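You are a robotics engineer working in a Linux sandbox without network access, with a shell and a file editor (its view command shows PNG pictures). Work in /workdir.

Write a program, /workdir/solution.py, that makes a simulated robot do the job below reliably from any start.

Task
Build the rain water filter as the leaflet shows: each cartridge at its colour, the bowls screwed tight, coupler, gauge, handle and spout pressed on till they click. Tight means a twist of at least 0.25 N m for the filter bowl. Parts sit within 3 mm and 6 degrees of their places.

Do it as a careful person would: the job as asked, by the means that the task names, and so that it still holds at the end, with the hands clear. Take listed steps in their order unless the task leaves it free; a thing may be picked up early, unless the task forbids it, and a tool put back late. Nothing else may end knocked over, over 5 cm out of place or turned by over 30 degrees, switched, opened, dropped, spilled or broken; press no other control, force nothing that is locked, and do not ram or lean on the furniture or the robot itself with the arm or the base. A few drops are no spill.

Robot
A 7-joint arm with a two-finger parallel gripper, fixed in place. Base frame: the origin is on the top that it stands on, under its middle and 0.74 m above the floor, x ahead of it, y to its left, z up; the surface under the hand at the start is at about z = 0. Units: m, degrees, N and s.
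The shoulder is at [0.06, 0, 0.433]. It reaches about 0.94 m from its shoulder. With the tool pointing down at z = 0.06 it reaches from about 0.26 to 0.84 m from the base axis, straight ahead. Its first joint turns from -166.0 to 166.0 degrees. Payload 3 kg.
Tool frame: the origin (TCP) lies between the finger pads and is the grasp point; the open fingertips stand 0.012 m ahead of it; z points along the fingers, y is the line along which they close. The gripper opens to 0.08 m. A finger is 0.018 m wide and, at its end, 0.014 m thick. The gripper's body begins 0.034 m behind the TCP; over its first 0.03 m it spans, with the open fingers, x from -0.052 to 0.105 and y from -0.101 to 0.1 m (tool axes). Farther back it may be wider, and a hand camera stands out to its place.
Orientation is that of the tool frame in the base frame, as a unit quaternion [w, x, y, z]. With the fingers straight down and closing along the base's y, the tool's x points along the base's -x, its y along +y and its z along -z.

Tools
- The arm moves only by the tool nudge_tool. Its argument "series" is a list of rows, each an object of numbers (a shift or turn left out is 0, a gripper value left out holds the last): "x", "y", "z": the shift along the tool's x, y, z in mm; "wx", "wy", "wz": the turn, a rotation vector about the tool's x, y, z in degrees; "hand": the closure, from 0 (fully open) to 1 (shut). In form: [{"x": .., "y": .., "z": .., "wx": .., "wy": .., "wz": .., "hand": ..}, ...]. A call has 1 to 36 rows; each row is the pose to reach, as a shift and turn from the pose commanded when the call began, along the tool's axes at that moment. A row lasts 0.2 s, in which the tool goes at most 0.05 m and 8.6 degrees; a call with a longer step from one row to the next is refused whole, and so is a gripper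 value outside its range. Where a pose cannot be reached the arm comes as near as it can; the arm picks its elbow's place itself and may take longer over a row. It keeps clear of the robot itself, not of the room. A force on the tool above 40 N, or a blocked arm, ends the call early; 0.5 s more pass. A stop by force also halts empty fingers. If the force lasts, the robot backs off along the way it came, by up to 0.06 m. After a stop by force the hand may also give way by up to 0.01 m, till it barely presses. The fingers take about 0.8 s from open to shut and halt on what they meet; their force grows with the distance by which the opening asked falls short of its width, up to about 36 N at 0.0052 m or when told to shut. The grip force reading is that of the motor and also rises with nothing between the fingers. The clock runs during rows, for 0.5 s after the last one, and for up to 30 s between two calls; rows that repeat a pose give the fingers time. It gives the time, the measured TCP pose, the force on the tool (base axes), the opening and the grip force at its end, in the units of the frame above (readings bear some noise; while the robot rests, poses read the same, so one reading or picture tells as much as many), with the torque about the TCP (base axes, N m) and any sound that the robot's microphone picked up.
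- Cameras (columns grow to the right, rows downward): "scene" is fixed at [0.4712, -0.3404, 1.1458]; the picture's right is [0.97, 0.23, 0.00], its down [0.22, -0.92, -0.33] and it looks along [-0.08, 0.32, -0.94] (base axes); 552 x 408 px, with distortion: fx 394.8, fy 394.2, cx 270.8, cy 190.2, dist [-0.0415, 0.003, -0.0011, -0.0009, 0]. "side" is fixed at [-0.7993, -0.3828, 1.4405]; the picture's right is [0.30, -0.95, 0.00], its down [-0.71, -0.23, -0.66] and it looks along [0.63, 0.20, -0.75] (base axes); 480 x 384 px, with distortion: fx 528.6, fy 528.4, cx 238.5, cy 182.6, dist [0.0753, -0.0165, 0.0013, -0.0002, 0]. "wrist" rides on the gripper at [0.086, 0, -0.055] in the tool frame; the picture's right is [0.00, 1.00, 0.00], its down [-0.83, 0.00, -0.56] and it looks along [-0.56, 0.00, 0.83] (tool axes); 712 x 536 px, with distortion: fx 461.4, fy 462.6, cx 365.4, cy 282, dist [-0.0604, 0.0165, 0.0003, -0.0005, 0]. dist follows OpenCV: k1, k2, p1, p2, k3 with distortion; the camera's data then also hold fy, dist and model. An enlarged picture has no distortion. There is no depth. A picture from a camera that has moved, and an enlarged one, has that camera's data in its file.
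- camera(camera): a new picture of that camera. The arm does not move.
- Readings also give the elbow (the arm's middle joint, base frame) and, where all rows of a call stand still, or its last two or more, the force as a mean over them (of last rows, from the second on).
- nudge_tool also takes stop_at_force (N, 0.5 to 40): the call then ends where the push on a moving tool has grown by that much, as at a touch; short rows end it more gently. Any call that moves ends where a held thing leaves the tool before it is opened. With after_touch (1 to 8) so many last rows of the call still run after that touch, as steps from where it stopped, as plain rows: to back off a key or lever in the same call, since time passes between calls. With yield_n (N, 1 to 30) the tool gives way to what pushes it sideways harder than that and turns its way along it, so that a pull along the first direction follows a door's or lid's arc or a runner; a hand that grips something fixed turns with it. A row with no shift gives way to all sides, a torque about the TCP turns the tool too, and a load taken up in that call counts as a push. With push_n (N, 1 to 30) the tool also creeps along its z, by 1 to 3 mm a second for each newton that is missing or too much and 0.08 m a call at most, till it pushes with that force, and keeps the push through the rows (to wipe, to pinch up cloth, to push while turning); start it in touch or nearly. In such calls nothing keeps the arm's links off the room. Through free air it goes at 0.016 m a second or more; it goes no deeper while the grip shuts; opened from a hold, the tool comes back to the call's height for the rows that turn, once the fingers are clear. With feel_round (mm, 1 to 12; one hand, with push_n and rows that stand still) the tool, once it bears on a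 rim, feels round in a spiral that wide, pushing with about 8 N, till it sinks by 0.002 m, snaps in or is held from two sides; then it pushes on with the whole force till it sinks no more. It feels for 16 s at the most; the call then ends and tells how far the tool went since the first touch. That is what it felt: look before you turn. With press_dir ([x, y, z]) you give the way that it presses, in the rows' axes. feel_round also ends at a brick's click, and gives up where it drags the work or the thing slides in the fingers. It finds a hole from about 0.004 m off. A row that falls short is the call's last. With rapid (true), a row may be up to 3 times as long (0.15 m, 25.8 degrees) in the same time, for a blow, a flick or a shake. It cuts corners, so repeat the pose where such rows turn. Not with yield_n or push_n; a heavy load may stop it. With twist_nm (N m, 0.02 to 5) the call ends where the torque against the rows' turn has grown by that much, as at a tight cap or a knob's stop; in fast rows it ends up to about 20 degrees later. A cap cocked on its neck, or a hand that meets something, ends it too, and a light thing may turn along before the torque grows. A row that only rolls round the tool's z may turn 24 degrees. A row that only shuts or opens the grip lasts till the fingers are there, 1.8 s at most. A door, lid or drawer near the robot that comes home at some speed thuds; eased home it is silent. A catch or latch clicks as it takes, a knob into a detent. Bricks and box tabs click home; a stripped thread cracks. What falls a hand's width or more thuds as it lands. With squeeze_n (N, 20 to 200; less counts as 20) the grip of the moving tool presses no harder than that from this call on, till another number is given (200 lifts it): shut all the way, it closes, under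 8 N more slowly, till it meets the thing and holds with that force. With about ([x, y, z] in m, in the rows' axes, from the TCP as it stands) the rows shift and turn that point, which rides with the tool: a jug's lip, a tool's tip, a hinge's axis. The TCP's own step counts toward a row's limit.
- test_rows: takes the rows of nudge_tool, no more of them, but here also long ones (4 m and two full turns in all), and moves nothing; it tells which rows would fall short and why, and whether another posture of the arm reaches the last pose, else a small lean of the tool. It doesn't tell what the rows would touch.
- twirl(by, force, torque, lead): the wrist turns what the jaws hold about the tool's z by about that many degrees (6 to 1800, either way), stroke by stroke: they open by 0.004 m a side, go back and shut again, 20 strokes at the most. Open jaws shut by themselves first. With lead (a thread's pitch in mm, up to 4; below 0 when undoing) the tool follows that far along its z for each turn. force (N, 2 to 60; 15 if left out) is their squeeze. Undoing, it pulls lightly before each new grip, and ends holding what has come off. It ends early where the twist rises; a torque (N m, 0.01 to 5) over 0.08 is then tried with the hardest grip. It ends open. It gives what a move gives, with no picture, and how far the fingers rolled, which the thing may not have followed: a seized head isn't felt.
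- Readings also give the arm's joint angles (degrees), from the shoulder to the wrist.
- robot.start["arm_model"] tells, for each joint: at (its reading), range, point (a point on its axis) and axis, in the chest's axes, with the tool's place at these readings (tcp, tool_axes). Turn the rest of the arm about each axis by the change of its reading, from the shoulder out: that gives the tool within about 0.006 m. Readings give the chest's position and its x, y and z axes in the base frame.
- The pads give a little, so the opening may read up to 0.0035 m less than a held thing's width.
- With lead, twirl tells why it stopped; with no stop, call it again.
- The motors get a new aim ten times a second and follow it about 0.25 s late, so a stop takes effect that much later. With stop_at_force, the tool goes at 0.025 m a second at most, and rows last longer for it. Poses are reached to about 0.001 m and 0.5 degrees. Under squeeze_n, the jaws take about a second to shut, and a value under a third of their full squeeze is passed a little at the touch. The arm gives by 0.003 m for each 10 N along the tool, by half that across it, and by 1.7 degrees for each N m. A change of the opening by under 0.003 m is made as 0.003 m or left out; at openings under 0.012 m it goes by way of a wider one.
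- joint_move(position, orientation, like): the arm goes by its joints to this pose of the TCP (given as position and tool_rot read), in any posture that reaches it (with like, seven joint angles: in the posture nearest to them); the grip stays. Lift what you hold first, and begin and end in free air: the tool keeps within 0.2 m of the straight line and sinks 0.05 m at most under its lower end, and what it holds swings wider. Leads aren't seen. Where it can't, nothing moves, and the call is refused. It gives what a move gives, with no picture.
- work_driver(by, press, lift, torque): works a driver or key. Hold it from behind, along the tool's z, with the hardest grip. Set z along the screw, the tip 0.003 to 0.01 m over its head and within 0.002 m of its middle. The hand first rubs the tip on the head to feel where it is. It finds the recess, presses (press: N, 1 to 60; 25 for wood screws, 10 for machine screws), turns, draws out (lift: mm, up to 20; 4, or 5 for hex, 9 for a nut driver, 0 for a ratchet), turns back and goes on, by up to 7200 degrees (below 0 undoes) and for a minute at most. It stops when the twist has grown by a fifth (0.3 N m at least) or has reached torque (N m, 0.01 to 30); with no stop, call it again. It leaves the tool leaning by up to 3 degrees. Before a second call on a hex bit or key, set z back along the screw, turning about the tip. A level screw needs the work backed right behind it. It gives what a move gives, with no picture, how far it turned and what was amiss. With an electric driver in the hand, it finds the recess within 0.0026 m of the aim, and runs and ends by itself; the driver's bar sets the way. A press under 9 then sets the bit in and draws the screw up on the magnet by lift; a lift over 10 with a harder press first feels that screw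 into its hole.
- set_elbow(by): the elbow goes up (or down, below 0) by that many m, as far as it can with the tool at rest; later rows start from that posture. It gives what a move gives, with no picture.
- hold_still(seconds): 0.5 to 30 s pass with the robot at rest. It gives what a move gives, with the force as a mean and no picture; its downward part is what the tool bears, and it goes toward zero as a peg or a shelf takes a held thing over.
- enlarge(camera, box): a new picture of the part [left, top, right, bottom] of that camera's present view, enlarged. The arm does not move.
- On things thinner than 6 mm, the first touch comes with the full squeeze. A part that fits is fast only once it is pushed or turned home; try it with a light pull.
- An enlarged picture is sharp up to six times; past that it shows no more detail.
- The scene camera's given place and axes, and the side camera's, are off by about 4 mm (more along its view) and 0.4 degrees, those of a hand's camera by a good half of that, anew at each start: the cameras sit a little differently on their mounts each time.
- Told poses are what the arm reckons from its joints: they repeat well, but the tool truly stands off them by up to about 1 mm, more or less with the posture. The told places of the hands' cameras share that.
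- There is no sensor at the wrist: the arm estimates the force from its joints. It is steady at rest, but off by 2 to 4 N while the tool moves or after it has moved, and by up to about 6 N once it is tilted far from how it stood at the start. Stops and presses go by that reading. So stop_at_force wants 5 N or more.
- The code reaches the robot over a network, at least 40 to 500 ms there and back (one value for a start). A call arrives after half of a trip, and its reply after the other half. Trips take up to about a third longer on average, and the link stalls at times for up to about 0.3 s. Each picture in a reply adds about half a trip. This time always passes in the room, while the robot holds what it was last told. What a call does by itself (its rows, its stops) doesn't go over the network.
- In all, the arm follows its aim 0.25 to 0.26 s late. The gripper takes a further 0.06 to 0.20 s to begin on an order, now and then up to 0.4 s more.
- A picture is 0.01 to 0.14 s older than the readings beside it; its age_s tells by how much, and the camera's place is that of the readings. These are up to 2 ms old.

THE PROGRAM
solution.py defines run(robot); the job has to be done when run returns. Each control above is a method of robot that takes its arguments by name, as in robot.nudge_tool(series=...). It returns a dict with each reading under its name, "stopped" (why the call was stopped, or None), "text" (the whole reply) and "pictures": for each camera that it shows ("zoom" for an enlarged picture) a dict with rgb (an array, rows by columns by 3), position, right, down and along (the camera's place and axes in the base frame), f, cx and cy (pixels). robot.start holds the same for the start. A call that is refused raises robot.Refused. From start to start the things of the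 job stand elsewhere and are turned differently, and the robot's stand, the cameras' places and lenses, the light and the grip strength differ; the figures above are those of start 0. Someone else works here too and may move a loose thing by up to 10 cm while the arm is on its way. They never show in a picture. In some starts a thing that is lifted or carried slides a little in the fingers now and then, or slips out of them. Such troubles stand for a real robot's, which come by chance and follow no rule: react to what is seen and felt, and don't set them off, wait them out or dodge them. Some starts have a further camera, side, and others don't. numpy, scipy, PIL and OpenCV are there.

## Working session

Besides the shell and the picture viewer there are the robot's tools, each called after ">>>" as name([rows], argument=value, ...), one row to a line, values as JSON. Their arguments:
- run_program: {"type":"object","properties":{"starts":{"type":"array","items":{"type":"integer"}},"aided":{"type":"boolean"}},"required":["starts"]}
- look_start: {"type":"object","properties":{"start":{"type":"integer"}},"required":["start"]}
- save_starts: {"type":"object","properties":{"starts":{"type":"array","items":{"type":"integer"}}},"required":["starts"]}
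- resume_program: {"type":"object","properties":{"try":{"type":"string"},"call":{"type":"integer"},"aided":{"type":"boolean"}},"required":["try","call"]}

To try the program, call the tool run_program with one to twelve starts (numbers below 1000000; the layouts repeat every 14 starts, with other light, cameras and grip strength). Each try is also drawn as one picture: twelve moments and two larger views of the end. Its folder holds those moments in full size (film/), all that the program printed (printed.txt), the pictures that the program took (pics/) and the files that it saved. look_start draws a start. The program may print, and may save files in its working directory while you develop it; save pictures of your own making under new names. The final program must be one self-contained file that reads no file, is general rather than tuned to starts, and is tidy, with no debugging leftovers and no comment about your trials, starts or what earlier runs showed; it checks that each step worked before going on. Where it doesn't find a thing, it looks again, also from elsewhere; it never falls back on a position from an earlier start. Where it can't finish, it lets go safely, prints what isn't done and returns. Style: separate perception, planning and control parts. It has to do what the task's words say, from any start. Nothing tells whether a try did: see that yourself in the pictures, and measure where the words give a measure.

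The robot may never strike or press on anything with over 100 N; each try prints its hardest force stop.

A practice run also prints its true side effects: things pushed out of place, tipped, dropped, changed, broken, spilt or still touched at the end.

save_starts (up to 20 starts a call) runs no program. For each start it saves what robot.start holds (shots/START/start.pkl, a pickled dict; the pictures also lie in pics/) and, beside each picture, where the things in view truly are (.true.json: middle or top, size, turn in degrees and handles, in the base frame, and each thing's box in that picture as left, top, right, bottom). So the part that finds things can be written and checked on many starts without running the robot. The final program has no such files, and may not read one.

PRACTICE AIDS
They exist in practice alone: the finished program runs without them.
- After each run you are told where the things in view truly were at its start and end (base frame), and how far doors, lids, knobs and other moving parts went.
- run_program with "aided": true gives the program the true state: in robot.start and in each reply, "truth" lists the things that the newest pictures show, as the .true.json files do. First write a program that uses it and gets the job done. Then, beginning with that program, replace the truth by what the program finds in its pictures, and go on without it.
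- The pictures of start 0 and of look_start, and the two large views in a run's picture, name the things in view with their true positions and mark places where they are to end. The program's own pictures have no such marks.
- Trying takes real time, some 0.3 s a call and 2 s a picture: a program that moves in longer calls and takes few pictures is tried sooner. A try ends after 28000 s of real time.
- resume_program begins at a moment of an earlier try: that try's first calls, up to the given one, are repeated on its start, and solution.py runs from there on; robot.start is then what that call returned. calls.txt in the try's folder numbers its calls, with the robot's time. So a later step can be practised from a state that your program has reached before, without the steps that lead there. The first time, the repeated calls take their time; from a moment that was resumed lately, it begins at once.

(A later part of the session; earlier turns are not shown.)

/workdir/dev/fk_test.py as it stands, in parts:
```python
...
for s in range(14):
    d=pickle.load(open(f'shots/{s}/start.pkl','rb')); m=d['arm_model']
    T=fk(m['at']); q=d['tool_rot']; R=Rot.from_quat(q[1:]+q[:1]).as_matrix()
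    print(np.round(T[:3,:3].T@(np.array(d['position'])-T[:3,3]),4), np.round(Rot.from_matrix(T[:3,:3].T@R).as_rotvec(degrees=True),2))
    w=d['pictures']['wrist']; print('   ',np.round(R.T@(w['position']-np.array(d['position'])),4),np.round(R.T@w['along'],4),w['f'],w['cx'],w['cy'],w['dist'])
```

```bash
cd /workdir && cat > src/a_geometry.py <<'E'
"""Builds the rain water filter of the leaflet with a 7-joint arm and its hand camera.

The file has five parts: geometry, the kit's shapes, perception, planning and control.
Lengths are metres and angles degrees unless a name says otherwise.
"""
import itertools
import math

import cv2
import numpy as np
from scipy import ndimage
from scipy.optimize import least_squares
from scipy.spatial.transform import Rotation

# ======================================================================================
# Geometry: poses and the arm's kinematics
# ======================================================================================

X, Y, Z = np.eye(3)


def unit(v):
    v = np.asarray(v, float)
    return v / np.linalg.norm(v, axis=-1, keepdims=True)


def wrap(angle):
    return (angle + 180.0) % 360.0 - 180.0


def heading(angle):
    return np.array([math.cos(math.radians(angle)), math.sin(math.radians(angle)), 0.0])


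def bearing(v):
    return math.degrees(math.atan2(v[1], v[0]))


def angle_between(a, b):
    return math.degrees(math.acos(np.clip(unit(a) @ unit(b), -1.0, 1.0)))


def turn(axis, angle):
    return Rotation.from_rotvec(unit(axis) * angle, degrees=True).as_matrix()


def turn_onto(a, b):
    """The least rotation that takes direction a to direction b."""
    axis = np.cross(a, b)
    if np.linalg.norm(axis) < 1e-9:
        return np.eye(3) if np.dot(a, b) > 0 else turn(axes_about(a)[:, 0], 180.0)
    return turn(axis, angle_between(a, b))


def axes_about(z, x=None):
    """A rotation with the given z axis, and its x axis as near to x as it can be."""
    z = unit(z)
    if x is None:
        x = X if abs(z[0]) < 0.9 else Y
    x = unit(x - z * (z @ x))
    return np.column_stack([x, np.cross(z, x), z])


def rotation_vector(matrix):
    return Rotation.from_matrix(matrix).as_rotvec(degrees=True)


class Pose:
    """A rigid transform: position p and rotation R."""

    def __init__(self, p=(0.0, 0.0, 0.0), R=None):
        self.p = np.array(p, float)
        self.R = np.eye(3) if R is None else np.array(R, float)

    def __matmul__(self, other):
        return Pose(self.p + self.R @ other.p, self.R @ other.R)

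    def __call__(self, points):
        return np.asarray(points, float) @ self.R.T + self.p

    @property
    def axis(self):
        return self.R[:, 2]

    def inverse(self):
        return Pose(-self.R.T @ self.p, self.R.T)

    def shifted(self, by):
        return Pose(self.p + by, self.R)

    def ahead(self, by):
        return self.shifted(self.axis * by)

    def turned(self, rotation, about):
        return Pose(about + rotation @ (self.p - about), rotation @ self.R)

    def towards(self, other, share):
        vector = rotation_vector(self.R.T @ other.R) * share
        return Pose(self.p + (other.p - self.p) * share,
                    self.R @ Rotation.from_rotvec(vector, degrees=True).as_matrix())

    def gap_to(self, other):
        """Distance and angle to another pose."""
        return (float(np.linalg.norm(other.p - self.p)),
                float(np.linalg.norm(rotation_vector(self.R.T @ other.R))))

    def quaternion(self):
        x, y, z, w = Rotation.from_matrix(self.R).as_quat()
        return [float(w), float(x), float(y), float(z)]

    @staticmethod
    def of_reading(reading):
        w, x, y, z = reading["tool_rot"]
        return Pose(reading["position"], Rotation.from_quat([x, y, z, w]).as_matrix())


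class Arm:
    """Forward and inverse kinematics, in the joint angles that the readings give."""

    LINKS = [(0.0, 0.0, 0), (0.0, 0.0, -90), (0.0, 0.316, 90), (0.0825, 0.0, 90),
             (-0.0825, 0.384, -90), (0.0, 0.0, 90), (0.088, 0.0, 90)]
    SIGN = np.array([1, 1, 1, -1, 1, -1, 1])
    ZERO = np.array([0, 0, 0, 0, 0, 180, 0])
    FLANGE = Pose((0.0, 0.0, 0.207), np.diag([-1.0, -1.0, 1.0]))

    def __init__(self, start):
        model = start["arm_model"]
        self.shoulder = np.round(np.add(start["chest position"], model["point"][0]), 3)
        self.low, self.high = np.array(model["range"], float).T

    def _link_turn(self, index, radians):
        twist = math.radians(self.LINKS[index][2])
        ct, st = round(math.cos(twist)), round(math.sin(twist))
        c, s = np.cos(radians), np.sin(radians)
        rows = [c, -s, 0 * c, s * ct, c * ct, 0 * c - st, s * st, c * st, 0 * c + ct]
        return np.stack(rows, -1).reshape(np.shape(radians) + (3, 3))

    def frames(self, q):
        """Origins (n, 8, 3) and rotations (n, 8, 3, 3) of the seven links and the tool."""
        angles = np.radians(np.atleast_2d(q) * self.SIGN + self.ZERO)
        p = np.tile(self.shoulder, (len(angles), 1))
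        R = np.tile(np.eye(3), (len(angles), 1, 1))
        origins, rotations = [], []
        for index, (across, along, _) in enumerate(self.LINKS):
            p = p + R[:, :, 0] * across
            R = R @ self._link_turn(index, angles[:, index])
            p = p + R[:, :, 2] * along
            origins.append(p)
            rotations.append(R)
        origins.append(p + R @ self.FLANGE.p)
        rotations.append(R @ self.FLANGE.R)
        return np.stack(origins, 1), np.stack(rotations, 1)

    def tool(self, q):
        origins, rotations = self.frames(q)
        return Pose(origins[0, -1], rotations[0, -1])

    def margin(self, q):
        """Degrees to the nearest joint limit."""
        return np.minimum(q - self.low, self.high - q).min(axis=-1)

    def postures(self, pose, step=2.0):
        """All postures (n, 7) that reach a tool pose, for a sweep of the last joint."""
        flange = pose @ self.FLANGE.inverse()
        q7 = np.tile(np.radians(np.arange(self.low[6], self.high[6], step)), 4)
        branch6 = np.repeat([1.0, -1.0, 1.0, -1.0], len(q7) // 4)
        branch2 = np.repeat([1.0, 1.0, -1.0, -1.0], len(q7) // 4)
        R6 = flange.R @ np.swapaxes(self._link_turn(6, q7), 1, 2)
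        back = self.shoulder - (flange.p - R6[:, :, 0] * self.LINKS[6][0])
        upper, fore, offset = self.LINKS[2][1], self.LINKS[4][1], self.LINKS[3][0]
        a, b = math.hypot(upper, offset), math.hypot(fore, offset)
        with np.errstate(invalid="ignore"):
            bend = np.arccos(((back ** 2).sum(1) - a * a - b * b) / (2 * a * b))
            q4 = -bend - math.atan2(offset, upper) - math.atan2(offset, fore)
            side = offset - offset * np.cos(q4) - upper * np.sin(q4)
            down = offset * np.sin(q4) - upper * np.cos(q4) - fore
            back6 = np.einsum("nij,ni->nj", R6, back)
            q6 = (np.arctan2(back6[:, 0], back6[:, 1])
                  + branch6 * np.arccos(down / np.hypot(back6[:, 0], back6[:, 1])))
        R5 = R6 @ np.swapaxes(self._link_turn(5, q6), 1, 2)
        back5 = np.einsum("nij,ni->nj", R5, back)
        q5 = np.arctan2(-back5[:, 1] / side, back5[:, 0] / side)
        R3 = R5 @ np.swapaxes(self._link_turn(3, q4) @ self._link_turn(4, q5), 1, 2)
        q2 = branch2 * np.arccos(np.clip(R3[:, 2, 2], -1, 1))
        q1 = np.arctan2(branch2 * R3[:, 1, 2], branch2 * R3[:, 0, 2])
        q3 = np.arctan2(branch2 * R3[:, 2, 1], -branch2 * R3[:, 2, 0])
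        q = (np.degrees(np.column_stack([q1, q2, q3, q4, q5, q6, q7])) - self.ZERO) * self.SIGN
        q[:, :6] = wrap(q[:, :6])
        q = q[np.isfinite(q).all(1)]
        return q[self.margin(q) > 0]

    def follow(self, q, pose):
        """The posture that the least joint motion from q brings to a pose, or None."""
        q = np.array(q, float)
        for _ in range(30):
            origins, rotations = self.frames(q)
            p, R = origins[0, -1], rotations[0, -1]
            error = np.concatenate([pose.p - p, 0.3 * np.radians(rotation_vector(pose.R @ R.T))])
            if np.linalg.norm(error) < 2e-4:
                return q
            axes = rotations[0, :7, :, 2] * self.SIGN[:, None]
            jacobian = np.vstack([np.cross(axes, p - origins[0, :7]).T, 0.3 * axes.T])
            change = jacobian.T @ np.linalg.solve(jacobian @ jacobian.T + 1e-5 * np.eye(6), error)
            q = np.clip(q + np.degrees(change) / max(1.0, np.abs(change).max() / 0.2),
                        self.low, self.high)
        return None
E
cat > dev/t1.py <<'E'
import sys,pickle,time,json,glob
exec(open('src/a_geometry.py').read())
d=pickle.load(open('shots/10/start.pkl','rb')); A=Arm(d)
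rng=np.random.default_rng(0)
worst=0;miss=0
t=time.time()
for i in range(200):
    q=A.low+(A.high-A.low)*rng.random(7); q[3]=max(q[3],30)
    P=A.tool(q); Q=A.postures(P)
    if len(Q)==0: miss+=1; continue
    o,r=A.frames(Q); worst=max(worst,np.abs(o[:,-1]-P.p).max(),np.abs(r[:,-1]-P.R).max())
    if np.abs(Q-q).max(1).min()>15: miss+=1
print(worst,miss,(time.time()-t)/200)
# told camera in the tool frame over one run
for f,q in zip(['004','006','009'],[[12.7, -13.9, -17.3, 145.6, 17.6, 73.4, 32.9],[12.2, 23.3, -2.0, 123.9, 32.1, 57.2, 31.7],[-19.5, -2.1, -4.9, 162.0, 13.9, 51.2, 8.8]]):
    j=json.load(open(f'runs/003_start4/pics/{f}_wrist.json')); T=A.tool(q).inverse()
    print(np.round(T(j['position']),4),np.round(T.R@j['along'],4))
E
python3 dev/t1.py
```

```text
3.1960545321396694e-14 17 0.0011512863636016846
[ 0.0852  0.0003 -0.054 ] [-0.563  -0.0018  0.8264]
[ 0.0851  0.0002 -0.0541] [-5.618e-01 -7.000e-04  8.272e-01]
[ 0.0852  0.0001 -0.0533] [-0.5611 -0.0029  0.8277]
```

```bash
cd /workdir && cat > dev/explore_lib.py <<'E'
CAM_P=np.array([0.086,0,-0.054]); CAM_R=np.array([[0,1,0],[-0.828,0,-0.5608],[-0.5608,0,0.828]]).T
def look_pose(target,dist,az,el):
    a,e=np.radians(az),np.radians(el)
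    along=np.array([np.cos(a)*np.cos(e),np.sin(a)*np.cos(e),-np.sin(e)])
    right=np.array([-np.sin(a),np.cos(a),0])
    Rc=np.array([right,np.cross(along,right),along]).T
    u,_,v=np.linalg.svd(Rc@CAM_R.T); R=u@v
    return Pose(np.array(target)-dist*along-R@CAM_P,R)
def proj(pic,P):
    d=np.array(P)-pic['position']
    x,y,z=d@pic['right'],d@pic['down'],d@pic['along']
    return np.array([pic['cx']+pic['f']*x/z,pic['cy']+pic['f']*y/z]),z
import pickle
class Ex:
    def __init__(s,robot):
        s.robot=robot; s.arm=Arm(robot.start); s.r=robot.start; s.log=[]
    def go(s,P):
        Q=s.arm.postures(P)
        if len(Q)==0: print('no ik',P.p); return False
        o,_=s.arm.frames(Q)
        c=np.abs(Q[:,2])+0.5*np.abs(Q[:,4])+5*np.maximum(0,20-s.arm.margin(Q))+2000*np.maximum(0,0.2-o[:,3:7,2].min(1))
        q=Q[c.argmin()]
        try: s.r=s.robot.joint_move(position=P.p.tolist(),orientation=P.quaternion(),like=q.tolist())
        except s.robot.Refused as e: print('refused',e); return False
        if s.r['stopped']: print('stopped',s.r['stopped'])
        return True
    def up(s,z=0.3):
        P=Pose.of_reading(s.r)
        if P.p[2]<z: s.go(P.shifted(Z*(z-P.p[2])))
    def cam(s,name):
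        s.r=s.robot.camera(camera='wrist'); s.pic=s.r['pictures']['wrist']; s.log.append((name,s.r)); return s.pic
    def zoom(s,name,P,half):
        c,z=proj(s.pic,P); h=max(half*s.pic['f']/z,45); w=h*712/536
        b=[float(max(0,c[0]-w)),float(max(0,c[1]-h)),float(min(712,c[0]+w)),float(min(536,c[1]+h))]
        try: r=s.robot.enlarge(camera='wrist',box=b); s.log.append((name,r))
        except s.robot.Refused as e: print('refused',name,e)
    def view(s,name,tgt,d,az,el,zooms=()):
        P=look_pose(tgt,d,az,el); s.up()
        s.go(P.shifted(Z*max(0,0.3-P.p[2])))
        if s.go(P):
            s.cam(name)
            for n,p,h in zooms: s.zoom(name+'_'+n,p,h)
    def save(s): pickle.dump(s.log,open('log.pkl','wb'))
E
cat src/a_geometry.py dev/explore_lib.py > solution.py; cat >> solution.py <<'E'
def run(robot):
    e=Ex(robot)
    M=Pose([0.383,0.053,0],turn(Z,45))
    inlet=M([0.172,-0.028,0.055]); sock=M([0.172,0.028,0.05]); boss=M([0.092,0,0.055]); stem=M([-0.16,-0.028,0.055])
    z1=[('inlet',inlet,0.03),('sock',sock,0.025),('boss',boss,0.035)]
    e.view('A',M([0.14,0,0.05]),0.22,-45,88,z1)
    e.view('B',M([0.13,0,0.05]),0.26,-25,22,z1)
    e.view('C',M([0.14,0,0.05]),0.22,45,56,z1)
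    z2=[('stem',stem,0.025),('sock',M([-0.172,0.028,0.05]),0.025),('plug',[0.239,0.068,0.014],0.025)]
    e.view('D',M([-0.14,0,0.04]),0.22,-45,88,z2)
    e.view('E',M([-0.14,0,0.04]),0.28,-110,24,z2)
    zb=[('coupler',[0.245,-0.241,0.062],0.045),('gauge',[0.157,-0.234,0.035],0.03),('handle',[0.11,-0.274,0.041],0.03),('spout',[0.13,-0.36,0.085],0.08)]
    e.view('F',[0.16,-0.28,0.04],0.28,-60,88,zb)
    e.view('G',[0.16,-0.28,0.05],0.3,135,20,zb)
    e.view('H',[0.16,-0.28,0.05],0.3,50,20,zb)
    e.view('I',[0.4,-0.13,0.02],0.25,70,25,[('strainer',[0.451,-0.133,0.014],0.02),('plug',[0.322,-0.165,0.014],0.02),('seal',[0.378,-0.09,0.018],0.035)])
    e.view('J',[0.586,0.452,0.03],0.28,20,25,[('bowl',[0.586,0.452,0.03],0.07)])
    e.view('K',[0.657,0.328,0.06],0.3,-20,25,[('bowl',[0.657,0.328,0.065],0.08)])
    e.view('L',[0.0,0.0,0.1],0.45,-140,35)
    e.save()
E
```

```text
(no output)
```

>>> run_program(starts=[4])

```text
start 4: the program crashed; ended at 4 s after 6 calls; force stops 0; side effects: none; picture: runs/004_start4/film.png
truly, at the start (base frame, m): bowl seal middle [0.512, 0.045, 0.018], turned -135.0 degrees; mesh cartridge middle [0.575, 0.121, 0.045], turned -112.0 degrees; cartridge plug middle [0.322, -0.165, 0.014], turned 64.0 degrees; bowl seal middle [0.445, -0.023, 0.018], turned -135.0 degrees; sediment cartridge middle [0.628, 0.212, 0.045], turned -161.0 degrees; cartridge plug middle [0.239, 0.068, 0.014], turned -138.0 degrees; bowl seal middle [0.378, -0.09, 0.018], turned -135.0 degrees; carbon cartridge middle [0.479, 0.328, 0.045], turned 58.0 degrees; cartridge plug middle [0.181, 0.027, 0.014], turned 85.0 degrees; inlet strainer middle [0.451, -0.133, 0.014], turned 86.0 degrees; filter bowl middle [0.586, 0.452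, 0.029], turned -118.0 degrees; filter bowl middle [0.657, 0.328, 0.065], turned -110.0 degrees; filter bowl middle [0.771, 0.4, 0.029], turned 101.0 degrees; hose coupler middle [0.245, -0.241, 0.062], turned -140.0 degrees; pressure gauge middle [0.157, -0.234, 0.028], turned -140.0 degrees; tap handle middle [0.11, -0.274, 0.041], turned -140.0 degrees
truly, at the end (base frame, m): bowl seal middle [0.512, 0.045, 0.018], turned -135.0 degrees; mesh cartridge middle [0.575, 0.121, 0.045], turned -112.0 degrees; cartridge plug middle [0.322, -0.165, 0.014], turned 64.0 degrees; bowl seal middle [0.445, -0.023, 0.018], turned -135.0 degrees; sediment cartridge middle [0.628, 0.212, 0.045], turned -161.0 degrees; cartridge plug middle [0.239, 0.068, 0.014], turned -138.0 degrees; bowl seal middle [0.378, -0.09, 0.018], turned -135.0 degrees; carbon cartridge middle [0.479, 0.328, 0.045], turned 58.0 degrees; cartridge plug middle [0.181, 0.027, 0.014], turned 85.0 degrees; inlet strainer middle [0.451, -0.133, 0.014], turned 86.0 degrees; filter bowl middle [0.586, 0.452, 0.029], turned -118.0 degrees; filter bowl middle [0.657, 0.328, 0.065], turned -110.0 degrees; filter bowl middle [0.771, 0.4, 0.029], turned 101.0 degrees; hose coupler middle [0.245, -0.241, 0.062], turned -140.0 degrees; pressure gauge middle [0.157, -0.234, 0.028], turned -140.0 degrees; tap handle middle [0.11, -0.274, 0.041], turned -140.0 degrees
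Traceback (most recent call last):
  File "solution.py", line 256, in run
    e.view('B',M([0.13,0,0.05]),0.26,-25,22,z1)
    ~~~~~~^^^^^^^^^^^^^^^^^^^^^^^^^^^^^^^^^^^^^
  File "solution.py", line 244, in view
    P=look_pose(tgt,d,az,el); s.up()
                              ~~~~^^
  File "solution.py", line 234, in up
    P=Pose.of_reading(s.r)
  File "solution.py", line 113, in of_reading
    w, x, y, z = reading["tool_rot"]
                 ~~~~~~~^^^^^^^^^^^^
KeyError: 'tool_rot'
```

```bash
cd /workdir && python3 - <<'E'
import re
for f in ['dev/explore_lib.py','solution.py']:
    s=open(f).read()
    s=s.replace("s.r=s.robot.camera(camera='wrist'); s.pic=s.r['pictures']['wrist']; s.log.append((name,s.r)); return s.pic","r=s.robot.camera(camera='wrist'); s.pic=r['pictures']['wrist']; s.log.append((name,s.pic,s.r)); return s.pic")
    s=s.replace("s.log.append((name,r))","s.log.append((name,r['pictures']['zoom'],s.r))")
    open(f,'w').write(s)
E
```

```text
(no output)
```

>>> run_program(starts=[4])

```text
start 4: the program ran to its end; ended at 94 s after 79 calls; force stops 0; side effects: none; picture: runs/005_start4/film.png
truly, at the start (base frame, m): bowl seal middle [0.512, 0.045, 0.018], turned -135.0 degrees; mesh cartridge middle [0.575, 0.121, 0.045], turned -112.0 degrees; cartridge plug middle [0.322, -0.165, 0.014], turned 64.0 degrees; bowl seal middle [0.445, -0.023, 0.018], turned -135.0 degrees; sediment cartridge middle [0.628, 0.212, 0.045], turned -161.0 degrees; cartridge plug middle [0.239, 0.068, 0.014], turned -138.0 degrees; bowl seal middle [0.378, -0.09, 0.018], turned -135.0 degrees; carbon cartridge middle [0.479, 0.328, 0.045], turned 58.0 degrees; cartridge plug middle [0.181, 0.027, 0.014], turned 85.0 degrees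; inlet strainer middle [0.451, -0.133, 0.014], turned 86.0 degrees; filter bowl middle [0.586, 0.452, 0.029], turned -118.0 degrees; filter bowl middle [0.657, 0.328, 0.065], turned -110.0 degrees; filter bowl middle [0.771, 0.4, 0.029], turned 101.0 degrees; hose coupler middle [0.245, -0.241, 0.062], turned -140.0 degrees; pressure gauge middle [0.157, -0.234, 0.028], turned -140.0 degrees; tap handle middle [0.11, -0.274, 0.041], turned -140.0 degrees
truly, at the end (base frame, m): bowl seal middle [0.512, 0.045, 0.018], turned -135.0 degrees; mesh cartridge middle [0.575, 0.121, 0.045], turned -112.0 degrees; cartridge plug middle [0.322, -0.165, 0.014], turned 64.0 degrees; bowl seal middle [0.445, -0.023, 0.018], turned -135.0 degrees; sediment cartridge middle [0.628, 0.212, 0.045], turned -161.0 degrees; cartridge plug middle [0.239, 0.068, 0.014], turned -138.0 degrees; bowl seal middle [0.378, -0.09, 0.018], turned -135.0 degrees; carbon cartridge middle [0.479, 0.328, 0.045], turned 58.0 degrees; cartridge plug middle [0.181, 0.027, 0.014], turned 85.0 degrees; inlet strainer middle [0.451, -0.133, 0.014], turned 86.0 degrees; filter bowl middle [0.586, 0.452, 0.029], turned -118.0 degrees; filter bowl middle [0.657, 0.328, 0.065], turned -110.0 degrees; filter bowl middle [0.771, 0.4, 0.029], turned 101.0 degrees; hose coupler middle [0.245, -0.241, 0.062], turned -140.0 degrees; pressure gauge middle [0.157, -0.234, 0.028], turned -140.0 degrees; tap handle middle [0.11, -0.274, 0.041], turned -140.0 degrees
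```

```bash
cd /workdir; ls runs/005_start4/ ; cat > dev/lm.py <<'E'
import sys,pickle,cv2,numpy as np
# lm.py log out cols scale names...
L=pickle.load(open(sys.argv[1],'rb')); out,cols,sc=sys.argv[2],int(sys.argv[3]),float(sys.argv[4])
D={e[0]:e[1] for e in L}
I=[]
for n in sys.argv[5:]:
    im=D[n]['rgb'][::-1,::-1,::-1].copy(); im=cv2.resize(im,None,fx=sc,fy=sc,interpolation=cv2.INTER_AREA)
    cv2.putText(im,n,(3,14),0,0.5,(0,255,255),1); I.append(im)
h=max(i.shape[0] for i in I); w=max(i.shape[1] for i in I)
rows=(len(I)+cols-1)//cols
M=np.zeros((rows*h,cols*w,3),np.uint8)
for k,i in enumerate(I): M[k//cols*h:k//cols*h+i.shape[0],k%cols*w:k%cols*w+i.shape[1]]=i
cv2.imwrite(out,M)
E
python3 dev/lm.py runs/005_start4/log.pkl /tmp/m.png 4 0.66 A_inlet B_inlet B_sock B_boss D_stem E_stem I_plug I_strainer I_seal J_bowl K_bowl L
```

```text
calls.txt
film
film.png
log.pkl
pics
printed.txt
solution.py
```

View /tmp/m.png

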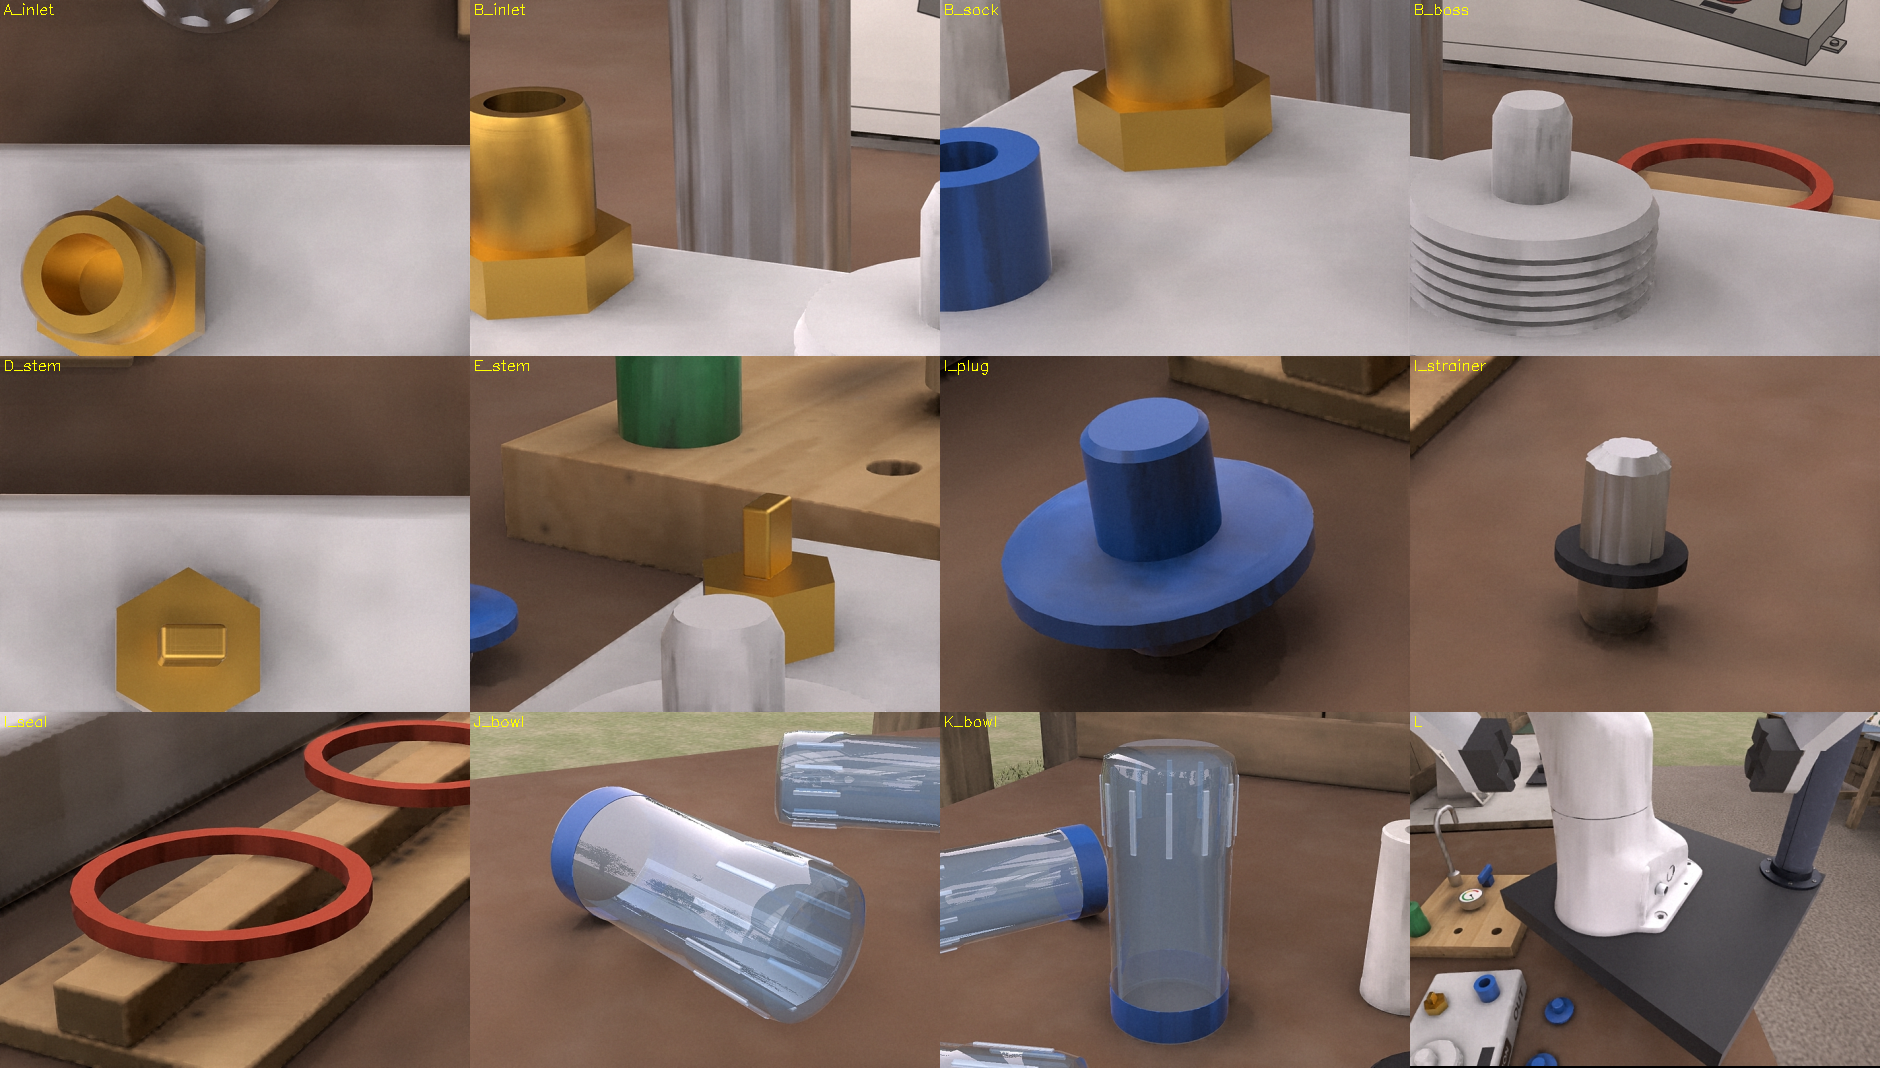

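```bash
cd /workdir && python3 dev/lm.py runs/005_start4/log.pkl /tmp/m.png 4 0.66 F F_coupler F_gauge F_handle G G_coupler G_gauge G_handle H_spout H_coupler H_gauge H_handle
```

```text
(no output)
```

View /tmp/m.png

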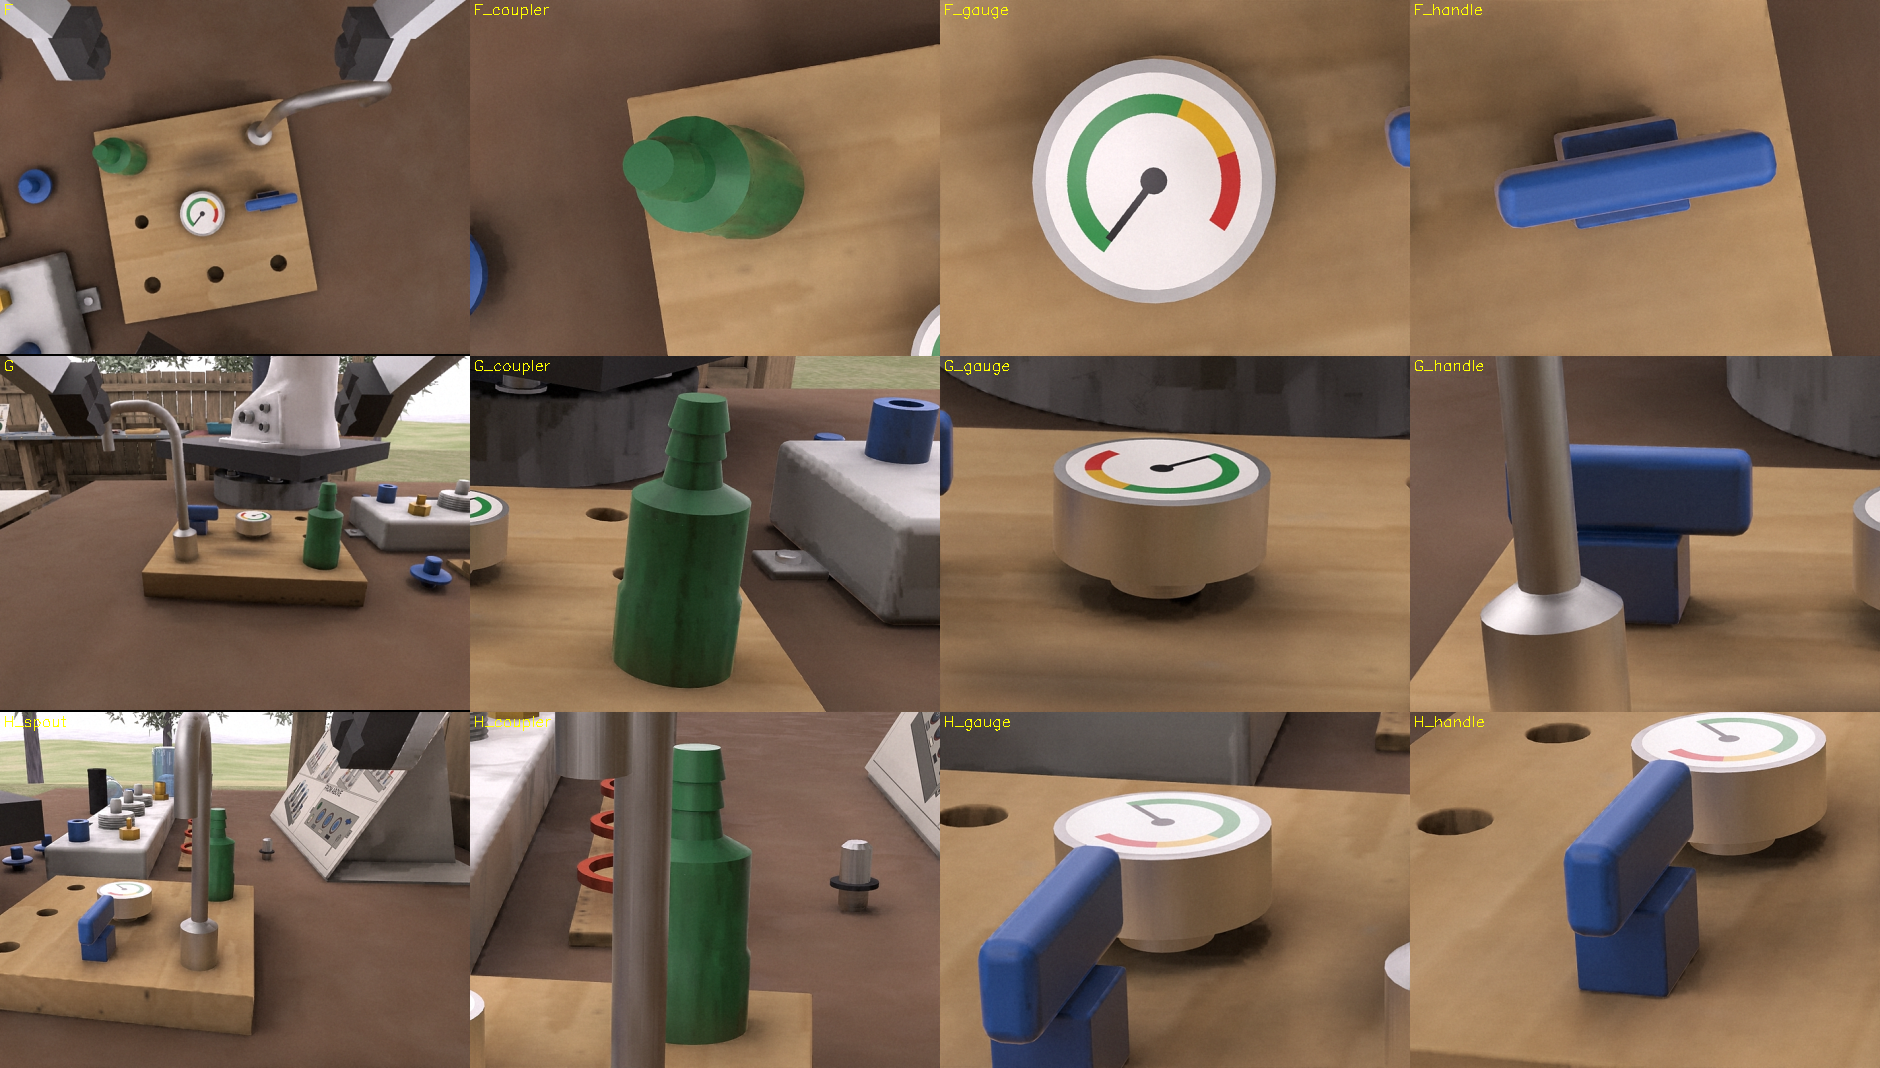

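```bash
cd /workdir && cat > dev/t2.py <<'E'
import pickle
exec(open('src/a_geometry.py').read())
L=pickle.load(open('runs/005_start4/log.pkl','rb'))
A=Arm(pickle.load(open('shots/4/start.pkl','rb')))
R0=None
for n,p,r in L:
    if len(n)>1 and not n.endswith(('inlet','gauge')): continue
    T=Pose.of_reading(r); C=Pose(p['position'],np.array([p['right'],p['down'],p['along']]).T)
    Xm=T.inverse()@C
    if R0 is None: R0=Xm.R
    F=A.tool(r['joint angles']); Xf=F.inverse()@C
    print(n,np.round(Xm.p*1000,1),np.round(rotation_vector(Xm.R@R0.T),2),'| fk',np.round(Xf.p*1000,1),np.round(rotation_vector(Xf.R@R0.T),2),r['tool_rot'],r['ft_force'])
E
python3 dev/t2.py
```

```text
A [ 85.1   0.3 -53.6] [ 0.  0. -0.] | fk [ 85.4   0.6 -53.6] [ 0.07 -0.   -0.16] [-0.255, 0.366, 0.888, 0.106] [1.8, 0.7, 0.3]
A_inlet [ 85.1   0.4 -53.5] [ 0.   -0.04  0.01] | fk [ 85.4   0.7 -53.5] [ 0.08 -0.04 -0.16] [-0.255, 0.366, 0.888, 0.106] [1.8, 0.7, 0.3]
B [ 86.1   0.4 -53.6] [-0.06  0.08 -0.24] | fk [ 86.7   0.8 -53.9] [-0.04  0.16 -0.17] [0.282, 0.207, 0.935, -0.063] [0.2, 1.2, 1.9]
B_inlet [ 86.1   0.6 -53.5] [-0.07  0.08 -0.24] | fk [ 86.6   0.9 -53.9] [-0.05  0.16 -0.17] [0.282, 0.207, 0.935, -0.063] [0.2, 1.2, 1.9]
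C [ 85.5   0.2 -53.4] [-0.03  0.05 -0.04] | fk [ 85.7   0.1 -53.5] [-0.08  0.17 -0.11] [-0.002, -0.383, 0.924, -0.001] [0.7, 0.4, 1.9]
C_inlet [ 85.4   0.2 -53.5] [-0.03  0.03 -0.05] | fk [ 85.6   0.2 -53.6] [-0.07  0.15 -0.11] [-0.002, -0.383, 0.924, -0.001] [0.7, 0.4, 1.9]
D [ 85.6   0.4 -53.5] [ 0.06  0.   -0.03] | fk [ 85.6  -0.1 -53.1] [ 0.07  0.12 -0.06] [-0.258, 0.367, 0.888, 0.105] [1.2, 0.1, 1.3]
E [ 86.6   0.1 -53.9] [ 0.   -0.04 -0.09] | fk [ 86.5  -0.1 -54.1] [ 0.    0.03 -0.08] [0.158, 0.786, 0.554, -0.225] [1.2, -0.2, 1.2]
F [ 85.4   0.  -53.3] [ 0.03 -0.1  -0.09] | fk [ 85.4  -0.4 -53.1] [ 0.   -0.   -0.02] [-0.24, 0.479, 0.833, 0.138] [0.0, 0.7, 2.5]
F_gauge [ 85.6  -0.2 -53.4] [ 0.02 -0.16 -0.07] | fk [ 85.6  -0.5 -53.1] [-0.01 -0.07  0.  ] [-0.24, 0.479, 0.833, 0.138] [0.0, 0.7, 2.5]
G [ 86.2  -0.6 -53.6] [-0.11  0.08 -0.12] | fk [ 86.   -0.6 -53.6] [-0.14  0.06 -0.12] [-0.119, 0.878, -0.364, -0.286] [0.0, 0.6, 0.5]
G_gauge [ 86.1  -0.6 -54. ] [-0.11  0.17 -0.12] | fk [ 85.9  -0.6 -54. ] [-0.14  0.15 -0.12] [-0.119, 0.878, -0.364, -0.286] [0.0, 0.6, 0.5]
H [ 85.7   0.5 -53.3] [-0.11  0.23 -0.06] | fk [ 85.4   0.4 -52.6] [-0.13  0.14  0.  ] [0.283, -0.403, 0.861, 0.131] [1.1, 0.5, 2.7]
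H_gauge [ 84.9   0.6 -54.4] [-0.24  0.62  0.01] | fk [ 84.7   0.5 -53.7] [-0.25  0.54  0.08] [0.283, -0.403, 0.861, 0.131] [1.1, 0.5, 2.7]
I [ 85.9   0.1 -53.7] [-0.17  0.22 -0.08] | fk [ 85.9   0.2 -53.6] [-0.13  0.14 -0.04] [0.22, -0.554, 0.788, 0.152] [1.2, 0.0, 2.0]
J [ 85.8  -0.1 -53.4] [-0.    0.09 -0.13] | fk [ 86.    0.2 -53.4] [-0.03  0.12 -0.15] [0.262, -0.166, 0.949, 0.046] [-0.6, 0.6, 1.4]
K [ 86.2   0.3 -53.6] [-0.05  0.14 -0.1 ] | fk [ 87.1   0.2 -53.6] [-0.01  0.15 -0.21] [0.263, 0.169, 0.949, -0.048] [-0.5, 0.1, 2.4]
L [ 86.2   0.  -53.6] [-0.04 -0.13 -0.16] | fk [ 86.2   0.  -53.3] [ 0.   -0.06 -0.12] [0.062, 0.924, 0.336, -0.17] [1.9, 0.5, 0.3]
```

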